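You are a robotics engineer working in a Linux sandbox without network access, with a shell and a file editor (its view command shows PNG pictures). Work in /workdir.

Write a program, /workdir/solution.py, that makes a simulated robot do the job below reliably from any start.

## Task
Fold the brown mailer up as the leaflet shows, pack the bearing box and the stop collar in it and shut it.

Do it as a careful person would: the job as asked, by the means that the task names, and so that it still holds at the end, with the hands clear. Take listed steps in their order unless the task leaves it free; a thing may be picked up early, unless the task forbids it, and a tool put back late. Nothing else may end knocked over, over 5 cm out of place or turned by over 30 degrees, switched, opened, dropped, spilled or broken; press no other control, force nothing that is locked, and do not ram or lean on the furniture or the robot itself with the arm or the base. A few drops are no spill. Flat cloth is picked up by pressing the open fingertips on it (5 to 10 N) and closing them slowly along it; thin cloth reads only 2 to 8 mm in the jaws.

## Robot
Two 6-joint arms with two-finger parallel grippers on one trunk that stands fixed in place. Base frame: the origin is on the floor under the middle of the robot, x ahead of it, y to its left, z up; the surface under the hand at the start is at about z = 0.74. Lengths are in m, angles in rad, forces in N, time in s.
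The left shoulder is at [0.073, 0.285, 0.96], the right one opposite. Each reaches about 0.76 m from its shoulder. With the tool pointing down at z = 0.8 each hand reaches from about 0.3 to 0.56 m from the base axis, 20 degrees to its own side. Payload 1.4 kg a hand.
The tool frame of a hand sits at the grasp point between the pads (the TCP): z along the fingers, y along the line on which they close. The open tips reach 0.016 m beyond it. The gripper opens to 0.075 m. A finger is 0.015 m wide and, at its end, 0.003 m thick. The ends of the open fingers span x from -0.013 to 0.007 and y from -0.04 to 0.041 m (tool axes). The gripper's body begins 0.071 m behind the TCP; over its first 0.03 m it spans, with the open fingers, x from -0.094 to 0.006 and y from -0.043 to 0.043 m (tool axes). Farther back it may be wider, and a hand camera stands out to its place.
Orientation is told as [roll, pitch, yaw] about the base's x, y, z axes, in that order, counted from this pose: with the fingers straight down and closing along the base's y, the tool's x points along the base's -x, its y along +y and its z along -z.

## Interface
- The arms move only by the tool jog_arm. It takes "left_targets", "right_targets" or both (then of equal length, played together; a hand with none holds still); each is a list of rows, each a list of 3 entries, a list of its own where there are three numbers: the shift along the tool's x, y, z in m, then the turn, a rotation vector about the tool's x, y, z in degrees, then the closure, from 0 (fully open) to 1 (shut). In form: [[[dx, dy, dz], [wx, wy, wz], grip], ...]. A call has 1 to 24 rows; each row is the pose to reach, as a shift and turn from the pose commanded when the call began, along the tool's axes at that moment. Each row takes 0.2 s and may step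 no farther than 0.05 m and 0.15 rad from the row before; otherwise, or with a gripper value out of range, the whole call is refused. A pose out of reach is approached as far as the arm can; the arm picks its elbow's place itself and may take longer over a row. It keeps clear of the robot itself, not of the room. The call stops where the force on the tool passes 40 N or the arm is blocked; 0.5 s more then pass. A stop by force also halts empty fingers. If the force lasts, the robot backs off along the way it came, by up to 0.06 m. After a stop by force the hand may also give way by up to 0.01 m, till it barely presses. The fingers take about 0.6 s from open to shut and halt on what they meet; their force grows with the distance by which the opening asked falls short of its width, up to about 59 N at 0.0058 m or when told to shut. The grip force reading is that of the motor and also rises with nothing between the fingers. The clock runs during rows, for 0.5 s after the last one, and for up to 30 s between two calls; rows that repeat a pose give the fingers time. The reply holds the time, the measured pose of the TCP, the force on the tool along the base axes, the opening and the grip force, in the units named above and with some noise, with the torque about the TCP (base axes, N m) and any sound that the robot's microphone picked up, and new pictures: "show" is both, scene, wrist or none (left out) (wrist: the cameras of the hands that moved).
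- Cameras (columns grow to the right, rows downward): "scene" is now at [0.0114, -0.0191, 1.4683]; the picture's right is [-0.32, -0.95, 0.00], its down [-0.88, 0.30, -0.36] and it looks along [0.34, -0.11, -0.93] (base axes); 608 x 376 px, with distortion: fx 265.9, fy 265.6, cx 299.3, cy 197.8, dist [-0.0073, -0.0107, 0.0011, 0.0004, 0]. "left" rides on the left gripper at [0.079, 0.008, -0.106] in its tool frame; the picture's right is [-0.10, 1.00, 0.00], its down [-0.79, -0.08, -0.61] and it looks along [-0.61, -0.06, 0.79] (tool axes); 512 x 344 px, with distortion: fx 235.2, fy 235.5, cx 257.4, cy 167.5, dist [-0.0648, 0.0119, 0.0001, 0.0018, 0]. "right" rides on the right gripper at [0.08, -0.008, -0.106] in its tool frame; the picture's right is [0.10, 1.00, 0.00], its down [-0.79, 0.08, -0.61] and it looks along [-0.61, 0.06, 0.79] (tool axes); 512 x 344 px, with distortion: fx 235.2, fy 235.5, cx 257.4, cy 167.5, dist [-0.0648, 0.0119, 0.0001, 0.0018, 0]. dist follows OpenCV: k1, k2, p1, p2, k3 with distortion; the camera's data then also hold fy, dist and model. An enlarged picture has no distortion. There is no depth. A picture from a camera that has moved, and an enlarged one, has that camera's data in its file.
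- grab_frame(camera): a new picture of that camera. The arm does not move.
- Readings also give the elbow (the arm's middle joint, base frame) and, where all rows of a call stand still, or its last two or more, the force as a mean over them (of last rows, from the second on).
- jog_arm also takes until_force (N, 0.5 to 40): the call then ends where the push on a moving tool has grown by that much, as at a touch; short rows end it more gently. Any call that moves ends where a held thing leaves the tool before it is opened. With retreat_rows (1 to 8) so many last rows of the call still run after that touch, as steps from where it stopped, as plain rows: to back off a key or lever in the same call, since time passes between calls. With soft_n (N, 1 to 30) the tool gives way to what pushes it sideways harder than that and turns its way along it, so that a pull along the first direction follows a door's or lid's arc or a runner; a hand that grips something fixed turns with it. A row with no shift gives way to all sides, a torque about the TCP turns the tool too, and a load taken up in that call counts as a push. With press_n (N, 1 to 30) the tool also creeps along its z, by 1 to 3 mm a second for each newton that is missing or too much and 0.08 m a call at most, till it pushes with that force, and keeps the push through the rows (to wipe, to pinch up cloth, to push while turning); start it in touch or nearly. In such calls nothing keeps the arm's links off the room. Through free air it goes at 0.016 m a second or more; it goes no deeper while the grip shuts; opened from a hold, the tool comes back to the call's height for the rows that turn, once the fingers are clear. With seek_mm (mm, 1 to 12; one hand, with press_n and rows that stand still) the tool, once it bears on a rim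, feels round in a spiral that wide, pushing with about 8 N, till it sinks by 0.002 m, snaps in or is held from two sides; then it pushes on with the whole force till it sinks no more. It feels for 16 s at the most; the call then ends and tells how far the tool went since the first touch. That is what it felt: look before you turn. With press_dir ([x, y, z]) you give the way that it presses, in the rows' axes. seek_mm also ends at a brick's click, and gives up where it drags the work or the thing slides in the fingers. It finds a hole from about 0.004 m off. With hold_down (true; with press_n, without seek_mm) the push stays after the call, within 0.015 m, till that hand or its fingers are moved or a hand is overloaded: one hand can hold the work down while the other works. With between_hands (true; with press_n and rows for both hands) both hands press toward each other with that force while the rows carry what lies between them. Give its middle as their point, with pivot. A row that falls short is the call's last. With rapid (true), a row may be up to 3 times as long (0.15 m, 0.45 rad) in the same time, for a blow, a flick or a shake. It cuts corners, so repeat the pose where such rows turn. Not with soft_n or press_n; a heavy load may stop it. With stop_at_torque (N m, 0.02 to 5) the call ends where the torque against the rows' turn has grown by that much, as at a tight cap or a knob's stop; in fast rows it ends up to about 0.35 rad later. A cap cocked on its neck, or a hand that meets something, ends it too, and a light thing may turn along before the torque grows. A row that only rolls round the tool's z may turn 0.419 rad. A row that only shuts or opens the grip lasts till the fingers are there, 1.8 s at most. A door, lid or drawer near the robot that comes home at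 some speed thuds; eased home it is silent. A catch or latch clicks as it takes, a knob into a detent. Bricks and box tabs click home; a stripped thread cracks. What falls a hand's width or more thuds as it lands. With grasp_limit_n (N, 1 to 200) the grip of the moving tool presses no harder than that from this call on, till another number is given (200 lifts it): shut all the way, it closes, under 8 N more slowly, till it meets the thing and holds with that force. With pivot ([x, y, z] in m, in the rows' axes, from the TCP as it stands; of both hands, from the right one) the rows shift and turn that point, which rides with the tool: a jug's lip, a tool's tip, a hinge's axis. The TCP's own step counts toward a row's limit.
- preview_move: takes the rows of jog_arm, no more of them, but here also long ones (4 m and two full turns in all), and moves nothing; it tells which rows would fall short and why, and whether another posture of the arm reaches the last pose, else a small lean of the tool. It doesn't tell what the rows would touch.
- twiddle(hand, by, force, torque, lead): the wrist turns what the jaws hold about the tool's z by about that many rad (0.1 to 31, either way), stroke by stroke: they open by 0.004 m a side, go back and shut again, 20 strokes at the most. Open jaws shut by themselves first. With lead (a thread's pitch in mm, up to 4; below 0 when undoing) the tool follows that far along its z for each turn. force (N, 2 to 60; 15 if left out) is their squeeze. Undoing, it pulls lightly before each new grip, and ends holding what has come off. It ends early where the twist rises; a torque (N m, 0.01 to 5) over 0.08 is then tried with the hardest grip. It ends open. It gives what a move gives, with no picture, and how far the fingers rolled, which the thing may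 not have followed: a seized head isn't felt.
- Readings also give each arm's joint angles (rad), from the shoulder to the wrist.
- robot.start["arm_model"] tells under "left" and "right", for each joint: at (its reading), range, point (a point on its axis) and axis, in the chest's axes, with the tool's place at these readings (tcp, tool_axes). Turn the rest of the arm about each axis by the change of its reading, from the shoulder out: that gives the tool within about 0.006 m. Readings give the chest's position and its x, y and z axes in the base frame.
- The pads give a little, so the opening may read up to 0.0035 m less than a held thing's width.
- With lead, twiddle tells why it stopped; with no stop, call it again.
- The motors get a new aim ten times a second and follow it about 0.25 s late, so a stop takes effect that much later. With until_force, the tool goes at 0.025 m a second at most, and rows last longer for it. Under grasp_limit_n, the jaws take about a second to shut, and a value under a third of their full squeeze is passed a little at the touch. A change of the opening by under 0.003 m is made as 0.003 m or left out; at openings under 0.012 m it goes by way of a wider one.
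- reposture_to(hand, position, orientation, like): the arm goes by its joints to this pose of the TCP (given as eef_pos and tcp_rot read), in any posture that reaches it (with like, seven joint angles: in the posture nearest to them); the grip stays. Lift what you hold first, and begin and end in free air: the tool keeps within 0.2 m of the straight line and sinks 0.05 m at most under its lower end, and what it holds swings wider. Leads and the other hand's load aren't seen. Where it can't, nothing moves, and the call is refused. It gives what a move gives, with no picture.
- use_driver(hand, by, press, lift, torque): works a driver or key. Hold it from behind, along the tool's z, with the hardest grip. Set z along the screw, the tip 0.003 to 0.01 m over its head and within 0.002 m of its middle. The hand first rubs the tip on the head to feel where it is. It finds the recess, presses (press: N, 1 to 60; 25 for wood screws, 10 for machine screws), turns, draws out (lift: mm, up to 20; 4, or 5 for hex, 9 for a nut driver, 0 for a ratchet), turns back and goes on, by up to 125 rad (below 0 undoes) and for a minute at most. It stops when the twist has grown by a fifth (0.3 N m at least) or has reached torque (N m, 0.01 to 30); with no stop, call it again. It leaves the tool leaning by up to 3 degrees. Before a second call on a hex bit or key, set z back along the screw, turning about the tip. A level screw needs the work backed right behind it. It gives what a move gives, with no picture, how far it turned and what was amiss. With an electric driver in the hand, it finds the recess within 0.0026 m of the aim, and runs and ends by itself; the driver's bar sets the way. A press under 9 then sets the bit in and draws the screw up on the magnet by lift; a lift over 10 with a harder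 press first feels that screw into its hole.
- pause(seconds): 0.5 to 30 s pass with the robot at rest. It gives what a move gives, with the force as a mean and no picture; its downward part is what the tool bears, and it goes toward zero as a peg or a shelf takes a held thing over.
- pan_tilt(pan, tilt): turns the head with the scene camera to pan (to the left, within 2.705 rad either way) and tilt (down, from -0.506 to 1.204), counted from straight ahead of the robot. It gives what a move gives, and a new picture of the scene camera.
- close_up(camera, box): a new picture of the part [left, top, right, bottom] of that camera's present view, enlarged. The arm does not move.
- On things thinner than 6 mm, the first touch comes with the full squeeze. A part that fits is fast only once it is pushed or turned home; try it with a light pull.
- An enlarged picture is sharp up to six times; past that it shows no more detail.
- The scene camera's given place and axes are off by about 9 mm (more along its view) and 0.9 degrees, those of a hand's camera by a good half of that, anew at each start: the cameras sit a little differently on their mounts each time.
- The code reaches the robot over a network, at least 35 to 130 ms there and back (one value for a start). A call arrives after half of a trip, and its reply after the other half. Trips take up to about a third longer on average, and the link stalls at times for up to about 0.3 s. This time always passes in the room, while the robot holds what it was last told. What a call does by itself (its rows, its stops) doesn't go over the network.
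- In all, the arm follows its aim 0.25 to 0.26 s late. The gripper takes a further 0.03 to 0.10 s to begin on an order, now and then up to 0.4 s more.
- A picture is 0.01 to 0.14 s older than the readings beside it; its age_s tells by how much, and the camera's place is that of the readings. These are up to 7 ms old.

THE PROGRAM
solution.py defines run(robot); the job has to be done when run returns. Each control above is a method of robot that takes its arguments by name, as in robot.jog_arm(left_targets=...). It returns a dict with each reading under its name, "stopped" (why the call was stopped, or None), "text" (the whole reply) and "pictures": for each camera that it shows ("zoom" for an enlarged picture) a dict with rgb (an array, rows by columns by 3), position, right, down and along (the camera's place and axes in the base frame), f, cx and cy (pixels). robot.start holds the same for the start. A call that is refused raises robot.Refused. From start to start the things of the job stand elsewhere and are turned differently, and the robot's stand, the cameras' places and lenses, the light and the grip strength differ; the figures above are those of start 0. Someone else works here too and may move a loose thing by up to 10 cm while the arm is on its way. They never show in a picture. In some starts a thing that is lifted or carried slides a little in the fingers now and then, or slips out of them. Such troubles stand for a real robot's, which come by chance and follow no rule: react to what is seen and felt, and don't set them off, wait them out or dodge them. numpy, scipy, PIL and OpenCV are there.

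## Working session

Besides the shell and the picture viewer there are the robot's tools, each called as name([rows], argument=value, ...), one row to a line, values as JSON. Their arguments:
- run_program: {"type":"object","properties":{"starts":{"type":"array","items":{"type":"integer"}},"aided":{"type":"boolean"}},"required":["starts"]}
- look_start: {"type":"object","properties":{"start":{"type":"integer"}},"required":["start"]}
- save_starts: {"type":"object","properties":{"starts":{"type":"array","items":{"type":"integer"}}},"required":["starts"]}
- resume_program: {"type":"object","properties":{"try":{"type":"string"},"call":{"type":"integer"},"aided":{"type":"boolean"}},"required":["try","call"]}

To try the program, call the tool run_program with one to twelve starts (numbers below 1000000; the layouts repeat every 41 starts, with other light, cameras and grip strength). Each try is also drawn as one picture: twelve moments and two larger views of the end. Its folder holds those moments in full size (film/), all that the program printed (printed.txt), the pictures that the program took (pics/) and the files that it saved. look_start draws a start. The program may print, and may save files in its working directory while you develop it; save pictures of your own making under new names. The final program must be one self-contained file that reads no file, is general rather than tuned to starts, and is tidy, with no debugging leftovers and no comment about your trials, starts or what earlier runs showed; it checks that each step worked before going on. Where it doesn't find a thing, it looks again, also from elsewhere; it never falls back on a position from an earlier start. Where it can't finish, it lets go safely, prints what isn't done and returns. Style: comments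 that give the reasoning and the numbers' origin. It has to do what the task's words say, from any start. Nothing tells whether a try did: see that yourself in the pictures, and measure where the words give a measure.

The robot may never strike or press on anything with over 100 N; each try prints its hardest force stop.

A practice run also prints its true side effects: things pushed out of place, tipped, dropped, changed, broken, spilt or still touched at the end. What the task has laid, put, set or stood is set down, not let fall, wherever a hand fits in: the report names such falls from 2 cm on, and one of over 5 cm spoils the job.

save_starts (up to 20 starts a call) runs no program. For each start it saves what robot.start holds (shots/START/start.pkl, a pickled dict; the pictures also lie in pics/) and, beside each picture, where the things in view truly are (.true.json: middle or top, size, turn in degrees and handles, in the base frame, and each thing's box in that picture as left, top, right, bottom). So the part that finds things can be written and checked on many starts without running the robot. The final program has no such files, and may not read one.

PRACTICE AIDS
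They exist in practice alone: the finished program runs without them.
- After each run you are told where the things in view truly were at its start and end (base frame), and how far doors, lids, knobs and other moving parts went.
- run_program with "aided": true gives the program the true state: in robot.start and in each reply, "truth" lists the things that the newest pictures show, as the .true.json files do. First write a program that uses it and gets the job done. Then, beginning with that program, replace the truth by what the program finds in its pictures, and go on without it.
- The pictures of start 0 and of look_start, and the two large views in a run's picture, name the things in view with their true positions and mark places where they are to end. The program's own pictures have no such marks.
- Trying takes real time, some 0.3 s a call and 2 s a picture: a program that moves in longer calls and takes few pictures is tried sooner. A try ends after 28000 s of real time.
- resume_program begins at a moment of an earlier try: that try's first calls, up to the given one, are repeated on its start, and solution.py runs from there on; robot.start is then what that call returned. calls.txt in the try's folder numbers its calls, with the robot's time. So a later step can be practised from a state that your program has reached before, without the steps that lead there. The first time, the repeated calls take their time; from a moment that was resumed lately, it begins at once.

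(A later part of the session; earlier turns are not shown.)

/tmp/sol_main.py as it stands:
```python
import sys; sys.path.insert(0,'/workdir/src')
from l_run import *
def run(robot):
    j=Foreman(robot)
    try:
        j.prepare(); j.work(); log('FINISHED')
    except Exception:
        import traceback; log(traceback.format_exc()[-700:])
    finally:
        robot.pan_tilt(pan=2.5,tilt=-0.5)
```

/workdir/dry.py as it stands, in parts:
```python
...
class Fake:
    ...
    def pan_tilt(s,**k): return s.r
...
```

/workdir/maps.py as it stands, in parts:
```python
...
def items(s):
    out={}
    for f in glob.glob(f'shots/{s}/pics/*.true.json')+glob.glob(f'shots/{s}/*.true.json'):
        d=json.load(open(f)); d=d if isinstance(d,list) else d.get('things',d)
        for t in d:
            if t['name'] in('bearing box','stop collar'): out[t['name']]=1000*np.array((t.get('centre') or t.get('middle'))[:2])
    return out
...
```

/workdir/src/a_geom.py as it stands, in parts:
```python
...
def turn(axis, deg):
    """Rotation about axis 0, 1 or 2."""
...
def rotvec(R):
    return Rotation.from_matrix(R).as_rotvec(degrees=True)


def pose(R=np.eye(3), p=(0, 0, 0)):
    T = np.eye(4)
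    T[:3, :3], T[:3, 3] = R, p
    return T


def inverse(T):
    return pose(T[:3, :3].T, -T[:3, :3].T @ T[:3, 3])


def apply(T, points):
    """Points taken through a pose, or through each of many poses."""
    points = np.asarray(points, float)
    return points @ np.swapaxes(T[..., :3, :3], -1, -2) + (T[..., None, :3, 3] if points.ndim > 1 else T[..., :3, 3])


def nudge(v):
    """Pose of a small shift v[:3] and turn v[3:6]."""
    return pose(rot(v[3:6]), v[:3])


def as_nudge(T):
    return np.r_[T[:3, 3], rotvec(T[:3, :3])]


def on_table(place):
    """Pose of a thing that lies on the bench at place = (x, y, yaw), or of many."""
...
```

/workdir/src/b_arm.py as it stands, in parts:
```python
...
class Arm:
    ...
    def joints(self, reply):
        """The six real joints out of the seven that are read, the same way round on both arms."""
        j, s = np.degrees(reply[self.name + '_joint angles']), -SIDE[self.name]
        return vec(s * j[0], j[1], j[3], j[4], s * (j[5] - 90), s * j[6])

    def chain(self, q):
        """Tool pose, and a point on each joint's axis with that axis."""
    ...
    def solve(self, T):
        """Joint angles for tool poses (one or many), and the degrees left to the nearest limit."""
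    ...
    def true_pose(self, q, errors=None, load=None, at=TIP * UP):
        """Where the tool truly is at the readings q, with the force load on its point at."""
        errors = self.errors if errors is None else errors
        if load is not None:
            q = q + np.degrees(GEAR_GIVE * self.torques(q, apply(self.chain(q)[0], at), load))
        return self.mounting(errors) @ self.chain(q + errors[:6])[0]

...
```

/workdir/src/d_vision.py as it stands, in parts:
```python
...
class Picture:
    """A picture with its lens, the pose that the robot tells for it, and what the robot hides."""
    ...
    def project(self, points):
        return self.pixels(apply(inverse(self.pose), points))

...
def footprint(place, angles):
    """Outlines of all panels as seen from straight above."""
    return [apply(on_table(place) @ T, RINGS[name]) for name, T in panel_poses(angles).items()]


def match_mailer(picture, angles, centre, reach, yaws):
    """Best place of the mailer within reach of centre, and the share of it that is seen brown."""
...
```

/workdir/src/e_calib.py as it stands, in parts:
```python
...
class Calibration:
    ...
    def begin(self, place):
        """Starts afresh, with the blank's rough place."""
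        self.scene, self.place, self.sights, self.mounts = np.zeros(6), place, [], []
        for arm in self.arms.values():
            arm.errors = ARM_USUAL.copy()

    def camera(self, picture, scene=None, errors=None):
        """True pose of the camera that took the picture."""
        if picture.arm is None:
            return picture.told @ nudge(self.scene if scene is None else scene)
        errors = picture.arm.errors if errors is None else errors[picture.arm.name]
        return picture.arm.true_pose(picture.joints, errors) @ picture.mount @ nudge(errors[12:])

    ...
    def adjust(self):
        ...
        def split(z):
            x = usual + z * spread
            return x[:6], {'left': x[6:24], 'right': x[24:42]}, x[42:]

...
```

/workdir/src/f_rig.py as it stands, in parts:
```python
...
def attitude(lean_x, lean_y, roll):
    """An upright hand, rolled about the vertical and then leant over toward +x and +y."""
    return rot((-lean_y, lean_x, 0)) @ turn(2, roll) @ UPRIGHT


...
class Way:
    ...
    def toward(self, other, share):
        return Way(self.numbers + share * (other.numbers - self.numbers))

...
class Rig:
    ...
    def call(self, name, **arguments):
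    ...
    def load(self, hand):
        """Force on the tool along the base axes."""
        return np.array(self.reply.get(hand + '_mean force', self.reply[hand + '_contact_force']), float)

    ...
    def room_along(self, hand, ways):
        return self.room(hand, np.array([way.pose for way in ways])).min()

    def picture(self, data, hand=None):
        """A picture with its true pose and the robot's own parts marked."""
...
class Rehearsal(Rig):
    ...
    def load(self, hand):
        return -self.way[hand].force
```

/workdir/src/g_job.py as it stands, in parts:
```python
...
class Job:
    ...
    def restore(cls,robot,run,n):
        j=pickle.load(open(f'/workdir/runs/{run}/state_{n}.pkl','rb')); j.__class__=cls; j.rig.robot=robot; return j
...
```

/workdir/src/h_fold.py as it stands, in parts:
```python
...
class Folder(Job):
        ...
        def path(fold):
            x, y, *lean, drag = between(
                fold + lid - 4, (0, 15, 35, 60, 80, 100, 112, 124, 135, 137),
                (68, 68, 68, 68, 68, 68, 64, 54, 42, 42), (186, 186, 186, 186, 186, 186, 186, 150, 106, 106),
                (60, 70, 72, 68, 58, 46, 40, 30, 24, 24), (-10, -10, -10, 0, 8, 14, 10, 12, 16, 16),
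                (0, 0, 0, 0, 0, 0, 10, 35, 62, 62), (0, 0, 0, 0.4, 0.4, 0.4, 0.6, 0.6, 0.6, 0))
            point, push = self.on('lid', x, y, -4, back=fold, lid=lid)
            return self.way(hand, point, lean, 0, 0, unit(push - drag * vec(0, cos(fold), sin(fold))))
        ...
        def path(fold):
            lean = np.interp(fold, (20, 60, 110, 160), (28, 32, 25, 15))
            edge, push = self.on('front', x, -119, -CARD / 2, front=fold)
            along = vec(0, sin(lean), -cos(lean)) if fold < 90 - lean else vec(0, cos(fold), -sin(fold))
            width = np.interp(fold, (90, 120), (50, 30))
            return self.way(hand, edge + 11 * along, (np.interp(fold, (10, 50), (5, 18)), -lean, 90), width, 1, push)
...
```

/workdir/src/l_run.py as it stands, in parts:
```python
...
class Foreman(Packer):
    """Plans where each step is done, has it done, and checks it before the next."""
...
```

```bash
cd /workdir; sed -n 1,75p src/d_vision.py; cat > offc.py <<'E'
"""offline calibration from a run's saved pictures"""
import sys,json,glob,pickle; sys.path.insert(0,'/workdir/src')
from l_run import *
import dev
def pics(run):
    out=[]
    for f in sorted(glob.glob(f'/workdir/runs/{run}/pics/*.json')):
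        d=json.load(open(f)); d['rgb']=cv2.imread(f[:-4]+'png')[...,::-1]; n,c=f.split('/')[-1][:-5].split('_'); out.append((int(n),c,d))
    return out
def calib(run,start):
    class R: pass
    R.start=pickle.load(open(f'/workdir/shots/{start}/start.pkl','rb')); j=Foreman(R); rig=j.rig; P=pics(run)
    rig.reply=dict(rig.reply); mount={h:rig.picture(R.start['pictures'][h],h).mount for h in SIDE}; rig.gains={}
    def setq(h,q):
        s=-SIDE[h]; rig.reply[h+'_joint angles']=np.radians([s*q[0],q[1],0,q[2],q[3],s*q[4]+90,s*q[5]])
    def aside():
        for h,s in SIDE.items(): setq(h,rig.arms[h].solve(Way.at((0,0,AHEAD),(-600*s,240,220),(20*s,-10,40*s),OPENING).pose)[0])
    aside(); seen=[]
    for n,c,d in P:
        if n==0: continue
        if c=='scene':
            if j.place is not None: break
            rig.overview=rig.picture(d); j.place,_=match_mailer(rig.overview,{},vec(400,-50),300,np.arange(-180,180,4)); rig.calibration.begin(j.place); continue
        aside()
        if c!='zoom': setq(c,rig.arms[c].solve(Picture(d,np.ones(3)).told@inverse(mount[c]))[0])
        p=rig.picture(d,None if c=='zoom' else c); ok=rig.calibration.add(p); seen.append((n,c,ok,round(rig.calibration.cost),p))
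    return j,seen
def resid(j):
    c=j.rig.calibration
    return [np.linalg.norm(w@as_nudge(inverse(on_table(c.place)@cam)@c.camera(p))).round(1) for p,cam,w in c.sights]
if __name__=='__main__':
    np.set_printoptions(precision=1,suppress=True)
    for s in map(int,sys.argv[2:]):
        j,seen=calib(f'{sys.argv[1]}_start{s}',s); print(s,[(n,c[0],k) if ok else (n,'X') for n,c,ok,k,_ in seen],*resid(j),j.rig.arms['left'].errors[:9],j.rig.arms['right'].errors[:9])
E
cat src/dev.py; python3 offc.py 074 8 5 0 2>&1 | tail
```

```text
from c_mailer import *  #DEV


# ---------------------------------------------------------------- pictures

BROWN = 0.08        # half the card's warmth


def white_balance(rgb):
    """Gains that take out a camera's colour cast. The foot of each view shows the grey robot."""
    foot = rgb[int(0.75 * len(rgb)):].reshape(-1, 3).astype(np.float32) + 1
    foot = foot[foot.max(1) < 245]
    return 1 / np.median(foot / foot.mean(1, keepdims=True), 0)


class Picture:
    """A picture with its lens, the pose that the robot tells for it, and what the robot hides."""

    def __init__(self, data, gains):
        self.rgb = data['rgb'].astype(np.float32) * gains
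        self.size = self.rgb.shape[:2]
        self.focal = vec(data['f'], data.get('fy') or data['f'])
        self.centre = vec(data['cx'], data['cy'])
        self.lens = np.array(data['dist'] if data.get('dist') is not None else np.zeros(5), float)
        axes = Rotation.from_matrix(np.column_stack([data['right'], data['down'], data['along']]))
        self.told = pose(axes.as_matrix(), 1000 * np.asarray(data['position']))
        self.pose = self.told
        self.hidden = np.zeros(self.size, np.uint8)
        # Red less blue tells card from bench, robot and leaflet, and mixes linearly at an edge.
        self.brown = cv2.GaussianBlur(self.rgb[..., 0] - self.rgb[..., 2], (0, 0), 0.6)

    def pixels(self, points):
        """Projects points given in the camera's axes; those far out of view stay just outside."""
        xy = points[:, :2] / np.maximum(points[:, 2:], 5)
        xy /= np.maximum(np.linalg.norm(xy, axis=1, keepdims=True) / 1.8, 1)
        (x, y), (k1, k2, p1, p2, k3) = xy.T, self.lens
        r = x * x + y * y
        skew = np.column_stack([2 * p1 * x * y + p2 * (r + 2 * x * x), p1 * (r + 2 * y * y) + 2 * p2 * x * y])
        return self.centre + self.focal * (xy * (1 + k1 * r + k2 * r * r + k3 * r ** 3)[:, None] + skew)

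    def project(self, points):
        return self.pixels(apply(inverse(self.pose), points))

    def lookup(self, image, pixels, outside):
        i = np.round(pixels).astype(int)
        inside = (i >= 3).all(1) & (i[:, 0] < self.size[1] - 3) & (i[:, 1] < self.size[0] - 3)
        return np.where(inside, image[np.clip(i[:, 1], 0, self.size[0] - 1),
                                      np.clip(i[:, 0], 0, self.size[1] - 1)], outside)

    def hide(self, solids, margin):
        """Marks where these parts of the robot stand in the picture."""
        self.hidden[:] = 0
        for solid in solids:
            points = apply(inverse(self.pose), solid)
            if points[:, 2].min() > 15:
                cv2.fillConvexPoly(self.hidden, cv2.convexHull(self.pixels(points).astype(np.int32)), 1)
        self.hidden = cv2.dilate(self.hidden, np.ones((2 * margin + 1, 2 * margin + 1), np.uint8))

    def from_above(self, grid, height):
        """Colours at the grid's cells on a level plane, and which of them are in sight."""
        pixels = self.project(np.column_stack([grid.points, np.full(len(grid.points), TABLE + height)]))
        seen = self.lookup(self.hidden, pixels, 1).reshape(grid.shape) == 0
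        pixels = pixels.astype(np.float32).reshape(*grid.shape, 2)
        return cv2.remap(cv2.GaussianBlur(self.rgb, (0, 0), 0.6), pixels, None, cv2.INTER_LINEAR), seen


class Grid:
    """Cells on the bench; the first index runs along the base's x, the second along its y."""

    def __init__(self, low, high, step):
        self.low, self.step = np.asarray(low, float), step
        x, y = np.meshgrid(*(np.arange(a, b, step) for a, b in zip(low, high)), indexing='ij')
        self.shape, self.points = x.shape, np.column_stack([x.ravel(), y.ravel()])

    def point(self, index):
import numpy as np
np.set_printoptions(precision=2,suppress=True,linewidth=200,legacy='1.25')
_f=None; ECHO=False
def log(*a):
    global _f
    if ECHO: print(*a); return
    if _f is None: _f=open('log.txt','a')
    print(*a,file=_f,flush=True)
8 [(3, 'z', 25), (6, 'X'), (8, 'l', 178), (11, 'l', 296), (13, 'l', 210), (17, 'r', 161), (20, 'r', 122), (22, 'r', 120), (25, 'r', 124)] 0.3 21.5 3.7 6.2 0.8 2.5 1.9 2.2 [  1.4  -0.4   2.    8.5   0.3   1.5  22.3 -10.1 -16.5] [ 0.6  0.1  0.2 -0.   1.  -1.  -5.6  8.7 -2.5]
5 [(3, 'z', 77), (5, 'l', 110), (8, 'l', 48), (11, 'l', 17), (14, 'l', 22), (18, 'r', 62), (20, 'r', 36), (23, 'r', 35), (26, 'r', 46)] 0.7 1.6 2.3 1.9 3.5 2.4 1.5 3.1 4.2 [-0.4  0.9  0.3  0.7 -0.4  0.6 -4.5 -0.9  0.5] [ 0.7  0.1  1.1  3.6  2.3 -3.7 11.5 -0.1 -3. ]
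0 [(3, 'z', 0), (5, 'l', 109), (8, 'l', 85), (10, 'l', 49), (13, 'l', 24), (17, 'r', 37), (19, 'r', 24), (22, 'r', 27), (25, 'r', 29)] 0.5 1.4 2.0 2.9 3.2 1.3 1.8 1.6 1.0 [ 0.3 -0.   0.3  0.2 -0.2 -4.4 -3.1  3.3 -1.4] [ 0.1 -0.2  0.2 -1.8  0.   1.6 -9.7 -1.6 -0.9]
```

```bash
cd /workdir; cat > /tmp/c2.py <<'E'
import sys; sys.path.insert(0,'/workdir')
from offc import *
j,seen=calib('074_start8',8); c=j.rig.calibration; ims=[]
for n,cam,ok,k,p in seen[1:5]:
    im=np.ascontiguousarray(np.clip(p.rgb[...,::-1]*1.5,0,255).astype(np.uint8))
    p.pose=c.camera(p)
    for o in footprint(c.place,{}): cv2.polylines(im,[np.round(p.project(o)).astype(np.int32)],True,(0,0,255),1)
    for q,cm,w in c.sights:
        if q is p:
            p.pose=on_table(c.place)@cm; print(n,as_nudge(inverse(p.pose)@c.camera(p)).round(1),p.joints.round())
            for o in footprint(c.place,{}): cv2.polylines(im,[np.round(p.project(o)).astype(np.int32)],True,(0,255,0),1)
    ims.append(im)
cv2.imwrite('v/p.png',np.vstack([np.hstack(ims[:2]),np.hstack(ims[2:])]))
E
python3 /tmp/c2.py; grep -h age_s runs/074_start8/pics/00[68]_left.json | sed 's/.*age_s/age_s/'; head -12 runs/074_start8/calls.txt | cut -c1-150
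```

```text
8 [ 0.9 -4.4 -1.8  1.6  0.9 -1.2] [-37.  53.  72.  34.  28. -23.]
11 [-0.4  0.6  1.  -0.2  0.   0.3] [-52.  39.  83.  34.  -5.  33.]
13 [-3.2  1.1  0.  -0.1 -0.2  0.1] [-50.  50.  67.  34.   3. -90.]
age_s": 0.032}
age_s": 0.013}
1 2.8 s jog_arm
2 4.1 s pan_tilt
3 4.6 s close_up
4 9.5 s jog_arm
5 9.6 s grab_frame
6 12.4 s jog_arm
7 12.5 s grab_frame
8 16.0 s jog_arm
9 16.1 s grab_frame
10 20.9 s jog_arm
11 20.9 s grab_frame
12 24.0 s jog_arm
```

View /workdir/v/p.png

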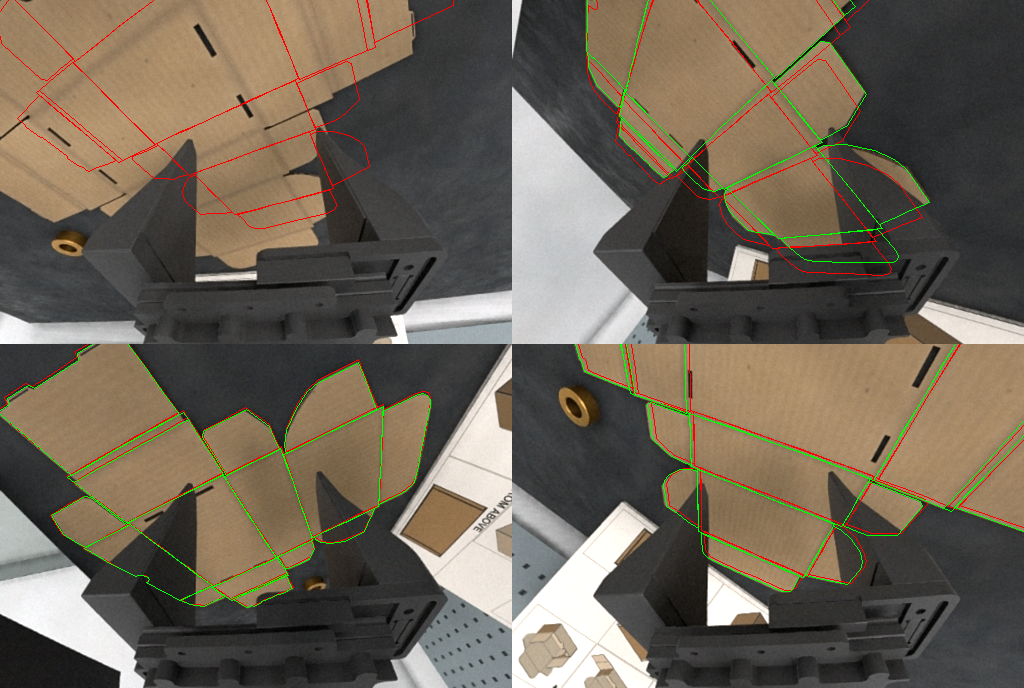

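```bash
cd /workdir; cat > /tmp/c3.py <<'E'
import sys; sys.path.insert(0,'/workdir')
from offc import *
np.set_printoptions(precision=1,suppress=True)
j,seen=calib('074_start8',8); c=j.rig.calibration
S=list(c.sights)
for drop in ([1],[2],[3],[2,3]):
    c.sights=[s for k,s in enumerate(S) if k not in drop]; c.arms['left'].errors=ARM_USUAL.copy()
    for _ in range(6): c.adjust()
    cost=c.cost; c.sights=S; print(drop,round(cost),*resid(j),c.arms['left'].errors[:12])
    p=seen[1][4]; p.pose=c.camera(p); c.sights=[]; adj=c.adjust; c.adjust=lambda:None; ok=c.add(p); c.adjust=adj
    if ok: print('   view6',as_nudge(inverse(on_table(c.place)@c.sights[-1][1])@c.camera(p)),p.joints)
E
python3 /tmp/c3.py; tail -3 log.txt; rm -f log.txt
```

```text
[1] 24 0.3 33.2 1.1 1.1 0.8 2.4 1.9 2.2 [ 0.2  1.2  0.7  7.6 -1.6  0.3 23.3 -2.5 -4.4  0.1 -1.2  0. ]
   view6 [-13.   25.7 -10.2  -4.6  -2.8  -2.6] [-51.7  62.5  34.   68.1  -1.3 -51.9]
[2] 84 0.3 5.7 28.8 15.5 0.8 2.5 1.9 2.2 [ 0.7  2.   1.7  5.6  2.   1.2 23.7 -5.1 -8.   0.6 -4.5  0.1]
   view6 [-19.9  27.5  -7.   -5.9  -3.4  -3.1] [-51.7  62.5  34.   68.1  -1.3 -51.9]
[3] 93 0.3 8.5 7.4 24.1 0.8 2.5 1.9 2.2 [  2.   -2.1   3.7   7.9  -0.1   1.9  22.9 -16.4 -22.6   0.6  -3.4   0.1]
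[2, 3] 21 0.3 0.3 37.2 36.0 0.8 2.4 1.9 2.2 [-0.   0.5  0.3  5.4 -1.8  0.5 22.5 -1.  -2.2  0.1 -1.2 -0. ]
   view6 [-11.6  28.6 -10.6  -7.4  -5.4  -3.8] [-51.7  62.5  34.   68.1  -1.3 -51.9]
sight left 48 0.69
sight left 55 0.86
  fingers 18 [2.2 5.4 3.3 0.2 0.  0.2]
```

```bash
cd /workdir; grep -E "hold l|touch cop|down cop| in l" runs/074_start8/log.txt | cut -c1-130 | head -12; ls runs/074_start8/pics/*left.png; cat > /tmp/c4.py <<'E'
import sys; sys.path.insert(0,'/workdir')
from offc import *
np.set_printoptions(precision=1,suppress=True)
j,seen=calib('074_start8',8); c=j.rig.calibration; a=c.arms['left']
S=list(c.sights); c.sights=[S[0]]+S[4:]; a.errors=ARM_USUAL.copy()
for _ in range(6): c.adjust()
print(c.place,c.scene)
c.adjust=lambda:None
P=[s[4] for s in seen[1:5]]
st=pickle.load(open('shots/8/start.pkl','rb')); j.rig.reply=st; P.insert(0,j.rig.picture(st['pictures']['left'],'left'))
ims=[]
for p in P:
    p.pose=c.camera(p); c.sights=[]; ok=c.add(p)
    im=np.ascontiguousarray(np.clip(p.rgb[...,::-1]*1.5,0,255).astype(np.uint8))
    for o in footprint(c.place,{}): cv2.polylines(im,[np.round(p.project(o)).astype(np.int32)],True,(0,0,255),1)
    if ok:
        true=on_table(c.place)@c.sights[-1][1]; T=true@inverse(p.mount@nudge(a.errors[12:])); q=a.solve(T)[0]
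        print(p.joints,'dq',q-p.joints,'dp',true[:3,3]-p.pose[:3,3],'dR',rotvec(true[:3,:3]@p.pose[:3,:3].T)); p.pose=true
        for o in footprint(c.place,{}): cv2.polylines(im,[np.round(p.project(o)).astype(np.int32)],True,(0,255,0),1)
    ims.append(im)
cv2.imwrite('v/p.png',np.hstack(ims[:3]))
E
python3 /tmp/c4.py; rm -f log.txt
```

```text
52 98s in l [-147.1   66.7    1.9] e[-1.  4.  3.] F[-5.6  0.5  3.3] w0.0 r [150.6  72.1   2.9] e[5. 9. 4.] F[3.8 0.6 3.3] w0.0 |  
58 touch cop -51 F [ 0.5  0.3 -4.4] tips [ 62.4 188.    7.8] [137.2 188.3   4.4] w74.8 g 0.1 | LBE=1 M[349, -125, 742] -106.0
59 down cop 12 F [ -8.5   1.9 -22.3] tips [ 62.9 190.6   6.5] [137.5 190.8   4.2] w74.6 g 0.0 | LBE=1 M[349, -125, 742] -106.0
60 down cop 22 F [ -8.6   0.4 -23.8] tips [ 63.5 190.6   6.3] [138.1 190.8   4.4] w74.6 g 0.1 | LBE=1 M[349, -125, 742] -106.0
68 133s hold l [ -8.2 -10.9   3.1] e[11. -2. -1.] F[-0.7  1.7 18. ] w0.0 | LBE=1 RLW=16 M[350, -126, 741] -106.0
85 167s in l [-152.4  -71.9   -0.3] e[-6. -9.  1.] F[-5.2 -3.5  2.4] w0.0 r [232.7  -1.4  -0.1] e[ 6. -1.  1.] F[6.1 0.5 1.9] w0.0
91 touch cop 36 F [-1.   0.2 -6.8] tips [  53.  -119.7    2.8] [ 53.8 -45.2   6.8] w74.6 g 0.2 | BW=42 LBE=1 RLW=21 M[471, -53, 74
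92 down cop 33 F [ -6.7  -5.4 -22.5] tips [  52.2 -116.8    2.5] [ 52.7 -42.8   7. ] w74.2 g 0.0 | BW=42 LBE=1 RLW=21 M[471, -53, 
93 down cop 28 F [ -7.2  -4.4 -23.8] tips [  52.5 -118.     2. ] [ 52.9 -43.9   6. ] w74.2 g 0.1 | BW=42 LBE=1 RLW=21 M[471, -53, 
101 205s hold l [-49.2   5.1   6.3] e[ 6.  2. -5.] F[-2.7  3.8 22.8] w55.4 | BW=42 FW=12 LBE=1 lid=-1 M[473, -53, 741] -96.0
114 230s in l [-233.7   -1.6    4. ] e[-7. -2.  5.] F[-4.9 -1.6  3.3] w0.0 r [226.7  -0.6   1.6] e[-0. -1.  3.] F[ 3.7 -0.1  4. ] 
121 246s hold l [-163.7    9.     8.6] e[ 4.  4. -4.] F[-3.8  4.1 26.5] w74.9 | BW=42 FW=34 LBE=1 lid=-1 M[462, -50, 742] -97.0
runs/074_start8/pics/000_left.png
runs/074_start8/pics/006_left.png
runs/074_start8/pics/008_left.png
runs/074_start8/pics/011_left.png
runs/074_start8/pics/013_left.png
runs/074_start8/pics/036_left.png
runs/074_start8/pics/045_left.png
[ 381.8 -193.9  -68.8] [ 5.9  2.4  8.6 -0.1 -0.1  0.2]
[-51.7  62.5  34.   68.1  -1.3 -51.9] dq [  2.   14.9 -20.2  20.6  -1.9   2.3] dp [  8.3  23.3 -26.7] dR [13.3  9.2  0.1]
[-37.1  52.7  72.4  34.   27.8 -23. ] dq [  1.5   7.5 -14.7  13.7  -2.    3. ] dp [20.3  5.7  3. ] dR [ 5.2  3.6 -0.4]
[-52.   38.7  83.   33.9  -4.8  33.5] dq [ 2.6  6.7 -9.1 11.  -1.7  3.3] dp [20.6 13.6 -1.9] dR [8.7 4.7 0.2]
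[-49.7  49.8  67.1  34.1   3.  -89.9] dq [  2.2   7.5 -11.3  12.2  -1.7   3.1] dp [ 20.5   9.9 -24.2] dR [8.1 4.5 0.1]
```

View /workdir/v/p.png

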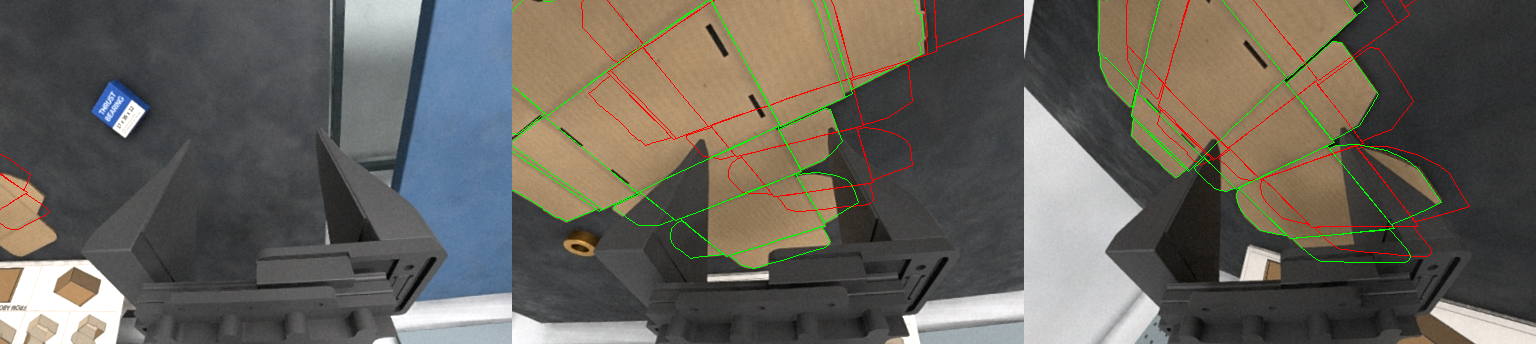

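```bash
cd /workdir; cat > /tmp/c5.py <<'E'
import sys; sys.path.insert(0,'/workdir')
from offc import *
from multiprocessing import Pool
np.set_printoptions(precision=1,suppress=True)
def one(s):
    j,seen=calib(f'074_start{s}',s); c=j.rig.calibration
    t=[t for t in json.load(open(glob.glob(f'shots/{s}/pics/*scene*.true.json')[0])) if t['name']=='brown mailer'] if 0 else None
    tr=json.load(open(glob.glob(f'shots/{s}/**/*scene*.true.json',recursive=True)[0])); tr=tr if isinstance(tr,list) else tr.get('things',tr)
    m=[t for t in tr if t['name']=='brown mailer'][0]; place=vec(1000*m['centre'][0],1000*m['centre'][1],c.place[2]); out=[]
    for p,cam,w in c.sights[1:]:
        a=p.arm; T=on_table(place)@cam@inverse(p.mount@nudge(a.errors[12:])); N=a.chain(p.joints)[0]; Z=turn(2,p.joints[0])
        out.append((s,a.name,p.joints,Z.T@(T[:3,3]-N[:3,3]),Z.T@rotvec(T[:3,:3]@N[:3,:3].T)))
    return out
with Pool(5) as P: R=P.map(one,[0,1,3,4,5,6,7,8,9,14])
for r in R:
    for s,h,q,dp,dr in r: print(s,h[0],q.round().astype(int),dp.round().astype(int),dr)
E
python3 /tmp/c5.py; rm -f log.txt
```

```text
0 l [-43  25 100  41   1 -43] [-1  3 -1] [-0.6  0.3  4.7]
0 l [-27  22 121  19  31 -11] [-1  2  0] [-0.8  2.3  3.7]
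0 l [-44   7 129  18  -2  43] [-6  4 -2] [-1.7  0.2  4.1]
0 l [-42  16 124  15   4 -79] [2 5 1] [-1.7  0.7  4.5]
0 r [ 39  21 107  40  -2  39] [2 3 2] [ 0.1 -1.9 -1.6]
0 r [ 20  20 123  25 -32   3] [0 1 2] [ 0.  -1.5 -1.1]
0 r [ 38   3 134  21  -1 -48] [1 1 3] [ 0.4 -2.  -1.2]
0 r [ 41  17 123  17  -5  80] [2 2 4] [ 0.3 -1.9 -1.5]
1 l [-48  29  94  43  -1 -48] [-8 10 -6] [ 0.4  4.1 -0.3]
1 l [-31  23 119  18  30 -17] [-3  8 -5] [ 0.1  3.5 -0.8]
1 l [-48   8 125  18  -4  37] [-6 12 -8] [ 0.2  4.2 -0.6]
1 l [-48  21 116  14   2 -89] [ -6  14 -12] [ 0.   4.1 -0.7]
1 r [ 36  14 115  37  -2  36] [-3 -4 -3] [-1.4  0.6  3. ]
1 r [ 16  17 128  24 -34   3] [-2 -2 -1] [-1.4 -0.8  2.6]
1 r [ 34  -3 140  18  -2 -47] [-1 -3 -1] [-2.   0.9  2.6]
1 r [ 33  12 130  14  -9  78] [-3 -2 -5] [-2.4  0.8  2.5]
3 l [-36  35  85  47   3 -36] [-1 -5  1] [ 0.1 -2.1 -0.4]
3 l [-18  42  89  38  33  -3] [-1 -1  1] [-0.1 -2.3 -0.6]
3 l [-30  24 107  26   3  53] [ 0 -2  4] [-0.2 -2.3 -0.5]
3 l [-32  33  99  27   9 -74] [-1 -2  4] [ 0.  -2.2 -0.4]
3 r [35 32 90 45 -3 36] [-3 -7 -3] [-0.5  3.3  2.6]
3 r [ 17  38  94  34 -33   3] [-1 -6 -3] [-0.3  0.7  2.4]
3 r [ 30  20 112  21  -4 -52] [-1 -8 -6] [-1.1  3.   2.9]
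3 r [ 33  29 105  20  -8  78] [-2 -6 -9] [-1.5  2.9  2.5]
4 l [-54  36  83  47  -2 -54] [ -5  10 -10] [ 2.1  2.4 -2.7]
4 l [-42  26 113  14  26 -29] [ -2   7 -11] [ 2.4  1.1 -2.9]
4 l [-59  10 123  22  -7  25] [-3 10 -9] [ 2.5  2.8 -2.6]
4 l [-51  31 100  22   2 -95] [ -2   6 -14] [ 2.7  2.6 -2.5]
4 r [ 28   7 125  36  -4  29] [-3 -5 -3] [-1.8  2.1  2.3]
4 r [  2  13 131  32 -36 -15] [-1 -1 -2] [-1.1  0.7  2.2]
4 r [ 31 -18 151  21  -4 -50] [ 0 -6 -4] [-2.   2.1  1.8]
4 r [ 22   7 135  14 -14  67] [-3 -3 -8] [-2.1  1.5  2.2]
5 l [-49  26  98  42   0 -49] [-5  4 -5] [ 1.6  1.4 -0.8]
5 l [-29  20 123  17  30 -15] [-3  3 -2] [ 1.3  0.9 -0.7]
5 l [-49  -1 136  20  -4  36] [-4  6 -2] [ 1.1  1.4 -0.8]
5 l [-46  20 118  16   4 -88] [-6  9 -5] [ 0.4  1.3 -1.4]
5 r [ 38  13 117  37  -2  38] [ -3 -16  -6] [-3.5  4.5  4. ]
5 r [ 20  16 130  18 -35   8] [  2  -9 -10] [-3.4  1.9  3.2]
5 r [ 48  -7 143  16   2 -33] [ -4 -20  -8] [-4.2  4.6  2.8]
5 r [ 37   9 133  11  -9  82] [ -1 -10 -16] [-4.8  4.4  2.8]
6 l [-38  48  64  55   2 -38] [  4 -11   3] [-0.2 -3.1  0.7]
6 l [-22  52  71  44  32  -6] [ 0 -6  3] [-0.2 -2.8  0.2]
6 l [-33  35  91  32   2  52] [ 2 -7  5] [-0.7 -3.4  0.3]
6 l [-33  45  78  36   8 -74] [-1 -4  6] [-1.  -3.8 -0. ]
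6 r [27 35 86 47 -4 27] [-1  1 -2] [-1.9 -0.  -1.2]
6 r [ 10  47  77  48 -36  -8] [-2  1 -3] [-1.7 -0.  -0.8]
6 r [ 20  26 105  26  -9 -63] [-3 -1  0] [-1.5  0.1 -1.3]
6 r [ 23  35  96  28 -14  65] [ 0 -1 -3] [-1.5  0.  -1.2]
7 l [-60  64  32  70  -3 -60] [ 2 -5 -6] [ 2.9 -0.3 -2.3]
7 l [-46  46  83  25  24 -33] [-1 -6 -3] [ 3.4 -1.3 -1.7]
7 l [-58  40  81  37  -6  25] [ 2 -2 -1] [ 2.8 -0.4 -2.5]
7 l [ -58   50   69   38    0 -100] [ 0 -3 -5] [ 2.8 -0.5 -2.3]
7 r [  9   2 130  38  -8  10] [-2 -1  0] [ 1.1  0.9 -3.5]
7 r [-13  26 113  51 -32 -39] [1 1 3] [ 0.4  1.9 -2.9]
7 r [ -6  -5 139  27 -16 -91] [-4 -3 -2] [ 1.7  1.5 -3.2]
7 r [  2   4 138  21 -18  41] [2 1 1] [ 1.   1.6 -3.4]
8 l [-37  53  72  34  28 -23] [ 6 18 -6] [ 2.8  5.3 -0.1]
8 l [-52  39  83  34  -5  33] [-11  26 -16] [2.6 9.  0.4]
8 l [-50  50  67  34   3 -90] [ -8  24 -28] [2.6 8.6 0.3]
8 r [ 14  15 115  39  -7  15] [-2 -2  0] [-1.3 -0.7  1.5]
8 r [ -6  39  95  52 -34 -25] [-1  0  0] [-0.9 -1.4  1.6]
8 r [  1   7 130  23 -15 -80] [ 0 -2  2] [-1.3 -0.7  1.4]
8 r [  7  19 120  24 -19  51] [-1 -2 -1] [-1.3 -0.8  1.1]
9 l [-43  22 105  40   1 -43] [-3  3 -2] [-0.3  0.7  1.4]
9 l [-22  27 113  25  31  -6] [-2  3  1] [-0.6  0.9  1. ]
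9 l [-38  11 124  20  -1  48] [-5  4 -2] [-0.8  0.5  1.1]
9 l [-40  20 118  17   5 -79] [-2  6 -2] [-0.6  0.8  1.3]
9 r [ 42  20 107  40  -1  42] [ -5 -10  -5] [ 1.   2.9 -1. ]
9 r [ 22  25 115  23 -31   5] [-1 -5  0] [ 1.   3.1 -0.8]
9 r [ 38   7 128  17   1 -48] [-4 -8 -7] [ 1.1  3.  -0.7]
9 r [ 39  18 121  14  -5  79] [-2 -9 -6] [ 1.   3.1 -0.5]
14 l [-43  48  63  56   1 -43] [-2 -3  1] [-0.4 -1.4 -1.5]
14 l [-27  47  78  37  30 -12] [-3  1  4] [-0.5 -2.2 -1.7]
14 l [-39  33  94  30   0  45] [-1 -1  3] [-0.5 -1.7 -1.9]
14 l [-40  42  83  32   4 -82] [-4 -2  3] [-0.2 -1.9 -1.9]
14 r [25 26 99 42 -5 25] [-6 -5 -5] [-2.4  1.9  3.8]
14 r [  6  37  95  42 -36  -8] [-5  1 -7] [-2.  -0.1  3.5]
14 r [ 17  16 119  20 -10 -62] [-3 -1 -6] [-3.2  1.9  2.7]
14 r [ 20  25 110  21 -15  67] [-5 -1 -9] [-3.3  1.6  3.1]
```

```bash
cd /workdir; cat > /tmp/c6.py <<'E'
import sys; sys.path.insert(0,'/workdir')
from offc import *
from multiprocessing import Pool
np.set_printoptions(precision=1,suppress=True)
def one(s):
    j,seen=calib(f'074_start{s}',s); c=j.rig.calibration
    tr=json.load(open(glob.glob(f'shots/{s}/**/*scene*.true.json',recursive=True)[0])); tr=tr if isinstance(tr,list) else tr.get('things',tr)
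    m=[t for t in tr if t['name']=='brown mailer'][0]; place=vec(1000*m['centre'][0],1000*m['centre'][1],c.place[2])
    return s,place,[(p.arm.name if p.arm else None,getattr(p,'joints',None),getattr(p,'mount',None),p.told,cam,w) for p,cam,w in c.sights],c.mounts,[x[4].joints for x in seen[1:]]
with Pool(5) as P: R=P.map(one,[0,1,3,4,5,6,7,8,9,14])
pickle.dump(R,open('/tmp/cal.pkl','wb'))
E
python3 /tmp/c6.py; rm -f log.txt; cat > /tmp/c7.py <<'E'
import sys; sys.path.insert(0,'/workdir')
from offc import *
np.set_printoptions(precision=1,suppress=True)
R=pickle.load(open('/tmp/cal.pkl','rb')); E=[]
sp=ARM_SPREAD.copy(); sp[:6]=(2,2,2,5,4,4); sp[6:9]=40
for s,place,S,M,_ in R:
    for h in SIDE:
        a=Arm(h); V=[v for v in S if v[0]==h]
        def f(z):
            e=ARM_USUAL+z*sp
            return np.concatenate([w@as_nudge(inverse(on_table(place)@cam)@a.true_pose(q,e)@m@nudge(e[12:])) for _,q,m,_,cam,w in V]+[w@(e[12:]-x) for n,x,w in M if n==h]+[z])
        r=least_squares(f,np.zeros(18)); e=ARM_USUAL+r.x*sp; E.append(np.r_[e,SIDE[h]])
        print(s,h[0],round(r.cost),e[:6],e[6:9],e[9:12],np.linalg.norm(r.fun[:6*len(V)].reshape(-1,6),axis=1))
pickle.dump(E,open('/tmp/E.pkl','wb'))
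E
python3 /tmp/c7.py
```

```text
0 l 17 [ 0.2  0.3  0.1  0.2 -0.3 -4.5] [ 0.8  3.9 -0.7] [-0.1 -0.3  0. ] [1.2 2.1 2.5 2.9]
0 r 7 [ 0.1 -0.1  0.3 -2.   0.   1.6] [-5.4 -2.6 -0. ] [-0.1 -0.5  0. ] [1.3 1.8 1.6 1.1]
1 l 20 [-0.   0.6  0.3  3.6  0.5  0.5] [14.8  0.9 -1.7] [ 0.1 -0.7  0. ] [2.2 2.8 2.2 3.3]
1 r 14 [ 0.4  0.6  0.8  0.1  0.3 -2.7] [4.1 0.1 2. ] [-0.3 -0.9  0. ] [1.7 2.2 1.7 2.5]
3 l 10 [-0.6  0.8 -0.3 -2.1  0.3 -0.3] [-7.9  7.2  0.4] [ 0.1 -0.7 -0. ] [1.5 1.6 1.5 1.5]
3 r 14 [-1.2  0.4  0.7  2.5 -0.9 -4.2] [9.2 6.8 0.2] [-0.1 -0.5 -0. ] [2.7 2.1 1.7 1.5]
4 l 19 [-0.7  0.9  0.5  1.6 -0.2  2.4] [12.  -0.7 -3.8] [ 0.3 -1.5 -0. ] [2.8 3.4 1.4 2.3]
4 r 10 [ 0.3  0.4  0.2  2.2  0.8 -2.3] [ 8.4  2.  -2.3] [-0.1 -0.7  0. ] [0.8 1.5 2.2 2.6]
5 l 19 [-0.4  1.   0.5  0.5 -0.4  0.6] [4.7 2.5 1.6] [ 0.  -0.9 -0. ] [1.8 2.3 1.7 3.3]
5 r 22 [ 0.6  0.   1.   3.8  2.3 -3.8] [20.7  4.2 -3.3] [-0.2 -0.7  0. ] [2.4 1.8 3.1 3.8]
6 l 15 [-0.9  0.5  0.1 -3.9  0.3 -1.6] [-9.7  7.8  3.3] [ 0.1 -0.5 -0. ] [2.2 1.6 1.3 3. ]
6 r 7 [-0.4  0.6  0.6 -0.5  1.6  0.3] [-3.8  7.   0. ] [ 0.1 -0.9 -0. ] [1.6 1.8 1.1 1.9]
7 l 18 [-0.7  0.7  0.7 -1.5 -0.9  2.2] [-2.6 -0.8 -0.5] [ 0.2 -1.4 -0. ] [2.  3.4 1.5 2.9]
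7 r 21 [-0.3 -0.4 -0.3  1.9 -0.5  3.3] [ 2.9 -2.8 -7.2] [ 0.  -0.8 -0. ] [1.4 3.9 2.9 1.9]
8 l 142 [ 4.1 -5.7 -5.3 20.5  1.5  4.3] [ 18.3 -38.6 -84.7] [ 1.1 -3.   0.1] [9.8 6.  8.9]
8 r 12 [ 0.5 -0.1  0.3 -0.1  1.1 -1.3] [-0.8 -0.6 -2.1] [ 0.1 -0.7  0. ] [1.  2.2 2.  2.2]
9 l 12 [ 0.3  0.3  1.1 -0.2  0.8 -1.3] [3.7 1.9 0.6] [ 0.1 -1.   0. ] [1.3 2.2 2.4 2.5]
9 r 8 [-0.5  0.6  1.3  1.7 -1.6  0.8] [14.1  0.1  1.5] [-0.2 -0.9 -0. ] [2.1 1.4 1.3 1.6]
14 l 13 [-0.6  1.1  0.3 -2.4  1.5  0.7] [-3.  10.5  4.6] [ 0.2 -1.  -0. ] [2.5 0.9 2.  2.1]
14 r 28 [-0.1 -0.7  1.7  1.8  2.1 -4.4] [ 8.2  9.6 -2.9] [ 0.5 -0.2 -0. ] [2.3 2.6 3.1 3.1]
```

```bash
cd /workdir; grep SAVED runs/074_start8/log.txt | head -2; cat > solution.py <<'E'
import sys; sys.path.insert(0,'/workdir/src')
from l_run import *
def run(robot):
    j=Foreman.restore(robot,'074_start8',56); rig=j.rig; a=rig.arms['left']; rng=np.random.default_rng(0); out=[]
    a.errors=ARM_USUAL.copy(); a.errors[3]=8; a.errors[6]=32; a.errors[8]=0
    try:
        rig.go({'right':Way.at((0,0,AHEAD),(600,240,220),(20,-10,40),OPENING)})
        while len(out)<26:
            lean=(rng.uniform(-50,0),rng.uniform(-25,15),rng.uniform(-90,50)); sight=attitude(*lean)@(-73,0,122)
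            if sight[2]<50: continue
            spot=apply(on_table(j.place),(rng.uniform(-150,-20),rng.uniform(0,150),0))
            w=Way.at((*spot[:2],AHEAD),rng.uniform(90,130)*sight/sight[2],lean,OPENING)
            path=[rig.way['left'].toward(w,t) for t in np.linspace(0,1,8)]
            if rig.room_along('left',path)<15: continue
            rig.go({'left':w},settle=2); d=rig.call('grab_frame',camera='left')['pictures']['left']
            out.append((d,{k:v for k,v in rig.reply.items() if k!='pictures'}))
        pickle.dump((out,rig.truth['brown mailer']),open('views.pkl','wb'))
    except Exception:
        import traceback; log(traceback.format_exc()[-700:])
    finally:
        robot.pan_tilt(pan=2.5,tilt=-0.5)
E
```

```text
SAVED 56 before lift_back 105s
SAVED 89 before lift_front 177s
```

resume_program(try="074_start8", call=56, aided=true)

```text
start 8: the program ran to its end; ended at 108 s after 1 calls; force stops 0; side effects: none; picture: runs/077_start8/film.png
truly, at the start (base frame, m): brown mailer middle [0.38, -0.196, 0.741], turned -69.0 degrees; bearing box middle [0.391, 0.217, 0.749], turned 128.0 degrees; brown mailer inside top [0.384, -0.194, 0.743], turned -69.0 degrees; stop collar middle [0.55, -0.389, 0.748], turned 141.0 degrees; brown mailer right front ear middle [0.34, -0.334, 0.741], turned to -0.0 degrees (shut 90.0, open 0.0); brown mailer right inner wall middle [0.449, -0.377, 0.741], turned to 0.0 degrees (shut 90.0, open 0.0); brown mailer right wall top middle [0.437, -0.345, 0.741], turned to 0.0 degrees (shut 90.0, open 0.0); brown mailer right outer wall middle [0.424, -0.313, 0.741], turned to -0.0 degrees (shut 90.0, open 0.0); brown mailer front wall middle [0.298, -0.227, 0.741], turned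 to 0.0 degrees (shut 90.0, open 0.0)
truly, at the end (base frame, m): brown mailer middle [0.349, -0.125, 0.742], turned -106.0 degrees; bearing box middle [0.38, 0.319, 0.749], turned 89.0 degrees; brown mailer inside top [0.353, -0.126, 0.743], turned -106.0 degrees; stop collar middle [0.5, -0.511, 0.748], turned 127.0 degrees; brown mailer right inner wall middle [0.296, -0.312, 0.742], turned to 0.0 degrees (shut 90.0, open 0.0); brown mailer left inner wall middle [0.402, 0.061, 0.742], turned to 0.0 degrees (shut 90.0, open 0.0); brown mailer right wall top middle [0.305, -0.279, 0.742], turned to 0.0 degrees (shut 90.0, open 0.0); brown mailer left wall top middle [0.393, 0.028, 0.742], turned to 0.0 degrees (shut 90.0, open 0.0); brown mailer right back ear middle [0.401, -0.26, 0.742], turned to 0.0 degrees (shut 90.0, open 0.0); brown mailer right outer wall middle [0.315, -0.245, 0.742], turned to 0.0 degrees (shut 90.0, open 0.0); brown mailer left front ear middle [0.297, 0.009, 0.742], turned to 0.0 degrees (shut 90.0, open 0.0); brown mailer left outer wall middle [0.383, -0.005, 0.742], turned to 0.0 degrees (shut 90.0, open 0.0); brown mailer right lid wing middle [0.488, -0.274, 0.742], turned to 0.0 degrees (shut 90.0, open 0.0); brown mailer right front ear middle [0.234, -0.212, 0.742], turned to 0.0 degrees (shut 90.0, open 0.0); brown mailer left back ear middle [0.464, -0.038, 0.742], turned to 1.4 degrees (shut 90.0, open 0.0); brown mailer back wall middle [0.434, -0.149, 0.742], turned to 0.0 degrees (shut 90.0, open 0.0)
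truly, parts that move: brown mailer right front ear turns from 90 (shut) to 0 (open) degrees: -0 at the start, -0 to -0 on the way, 0 at the end; brown mailer right inner wall turns from 90 (shut) to 0 (open) degrees: 0 at the start, 0 to 0 on the way, 0 at the end; brown mailer right wall top turns from 90 (shut) to 0 (open) degrees: 0 at the start, 0 to 0 on the way, 0 at the end; brown mailer right outer wall turns from 90 (shut) to 0 (open) degrees: -0 at the start, -0 to -0 on the way, 0 at the end; brown mailer front wall turns from 90 (shut) to 0 (open) degrees: 0 at the start, 0 to 0 on the way, 0 at the end; brown mailer left outer wall turns from 90 (shut) to 0 (open) degrees: -0 at the start, -0 to -0 on the way, 0 at the end; brown mailer left back ear turns from 90 (shut) to 0 (open) degrees: 0 at the start, 0 to 1.5 on the way, 1.4 at the end; brown mailer left wall top turns from 90 (shut) to 0 (open) degrees: 0 at the start, 0 to 0 on the way, 0 at the end
```

```bash
cd /workdir; cat runs/077_start8/log.txt | tail -8 | cut -c1-200
```

```text
  File "/workdir/src/f_rig.py", line 155, in play
    self.check(rows)  #DEV
    ~~~~~~~~~~^^^^^^
  File "/workdir/src/f_rig.py", line 243, in check
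    if m<-4: raise Failed('reach')
             ^^^^^^^^^^^^^^^^^^^^^
a_geom.Failed: reach
```

```bash
cd /workdir; grep REACH runs/077_start8/log.txt; sed -i "s/        rig.go({'right':Way.at((0,0,AHEAD),(600,240,220),(20,-10,40),OPENING)})/        rig.go({'right':Way.at((0,0,AHEAD),(420,340,215),(0,-10,0),OPENING)})/" solution.py
```

```text
REACH 57 right -9.2 [ -62.   29.   69.   95.  -18. -104.]
```

resume_program(try="074_start8", call=56, aided=true)

```text
start 8: the simulator could not run this start; take another
```

```bash
cd /workdir; ls -t runs | head -3; cat solution.py | head -8 | cut -c1-160
```

```text
078_start8
077_start8
076_start8
import sys; sys.path.insert(0,'/workdir/src')
from l_run import *
def run(robot):
    j=Foreman.restore(robot,'074_start8',56); rig=j.rig; a=rig.arms['left']; rng=np.random.default_rng(0); out=[]
    a.errors=ARM_USUAL.copy(); a.errors[3]=8; a.errors[6]=32; a.errors[8]=0
    try:
        rig.go({'right':Way.at((0,0,AHEAD),(420,340,215),(0,-10,0),OPENING)})
        while len(out)<26:
```

resume_program(try="074_start8", call=56, aided=true)

```text
start 8: the simulator could not run this start; take another
```

```bash
cd /workdir; ls -la --time-style=full-iso runs/078_start8 runs/079_start8 2>&1 | cut -c1-120 | head -24; cat runs/07[89]_start8/log.txt runs/07[89]_start8/printed.txt 2>/dev/null | tail -5 | cut -c1-200; ps aux --sort=-%cpu | head -4 | cut -c1-160; cp /tmp/sol_main.py solution.py
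```

```text
runs/078_start8:
total 20
drwxr-xr-x   4 agent agent 4096 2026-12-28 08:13:23.957375202 +0000 .
drwxr-xr-x 110 agent agent 4096 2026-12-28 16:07:43.506575579 +0000 ..
drwxr-xr-x   2 agent agent 4096 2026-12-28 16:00:03.566556179 +0000 .link
drwxr-xr-x   2 agent agent 4096 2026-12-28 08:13:23.961432644 +0000 pics
-rw-r--r--   1 agent agent    0 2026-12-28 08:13:23.560136727 +0000 printed.txt
-rw-r--r--   1 agent agent 1236 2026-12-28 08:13:23.269173169 +0000 solution.py

runs/079_start8:
total 20
drwxr-xr-x   4 agent agent 4096 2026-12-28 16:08:49.014578342 +0000 .
drwxr-xr-x 110 agent agent 4096 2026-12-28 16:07:43.506575579 +0000 ..
drwxr-xr-x   2 agent agent 4096 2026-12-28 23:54:23.779756583 +0000 .link
drwxr-xr-x   2 agent agent 4096 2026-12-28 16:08:49.017941670 +0000 pics
-rw-r--r--   1 agent agent    0 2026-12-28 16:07:43.773554504 +0000 printed.txt
-rw-r--r--   1 agent agent 1236 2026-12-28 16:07:43.510968446 +0000 solution.py
USER       PID %CPU %MEM    VSZ   RSS TTY      STAT START   TIME COMMAND
root         1  0.2  0.3  67192 14308 ?        S<Ll 01:51   3:20 /process_api --firecracker-init --addr 0.0.0.0:2024 --max-ws-buffer-size 32768 --block-local-co
root     12167  0.0  0.0      0     0 ?        I    23:54   0:00 [kdamond.0]
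```

```bash
cd /workdir; cat >> src/dev.py <<'E'
import faulthandler
def watchdog(seconds):
    """kills a development run that hangs"""
    faulthandler.dump_traceback_later(seconds,exit=True)
watchdog(2700)
E
cat > /tmp/c8.py <<'E'
import sys; sys.path.insert(0,'/workdir/src')
from l_run import *
import dev; dev.watchdog(100)
j=pickle.load(open('runs/074_start8/state_56.pkl','rb')); rig=j.rig; a=rig.arms['left']; a.errors=ARM_USUAL.copy(); a.errors[3]=8; a.errors[6]=32; a.errors[8]=0
print('room at the starting pose',rig.room_along('left',[rig.way['left']]), rig.way['left'].point, a.solve(rig.way['left'].pose))
E
timeout 120 python3 /tmp/c8.py; grep -n "while " src/*.py
```

```text
room at the starting pose 45.49055980141898 [340. 190. 950.] (array([-18.75,  15.39,  90.24,  74.37,  -0.  , -18.75]), 13.63158425694013)
src/j_move.py:154:        while len(strokes) < 8 and remoteness(place, goal) > 10 and (stroke := self.plan_stroke(place, angles, goal)):
src/l_run.py:37:        while done < len(scripts):
```

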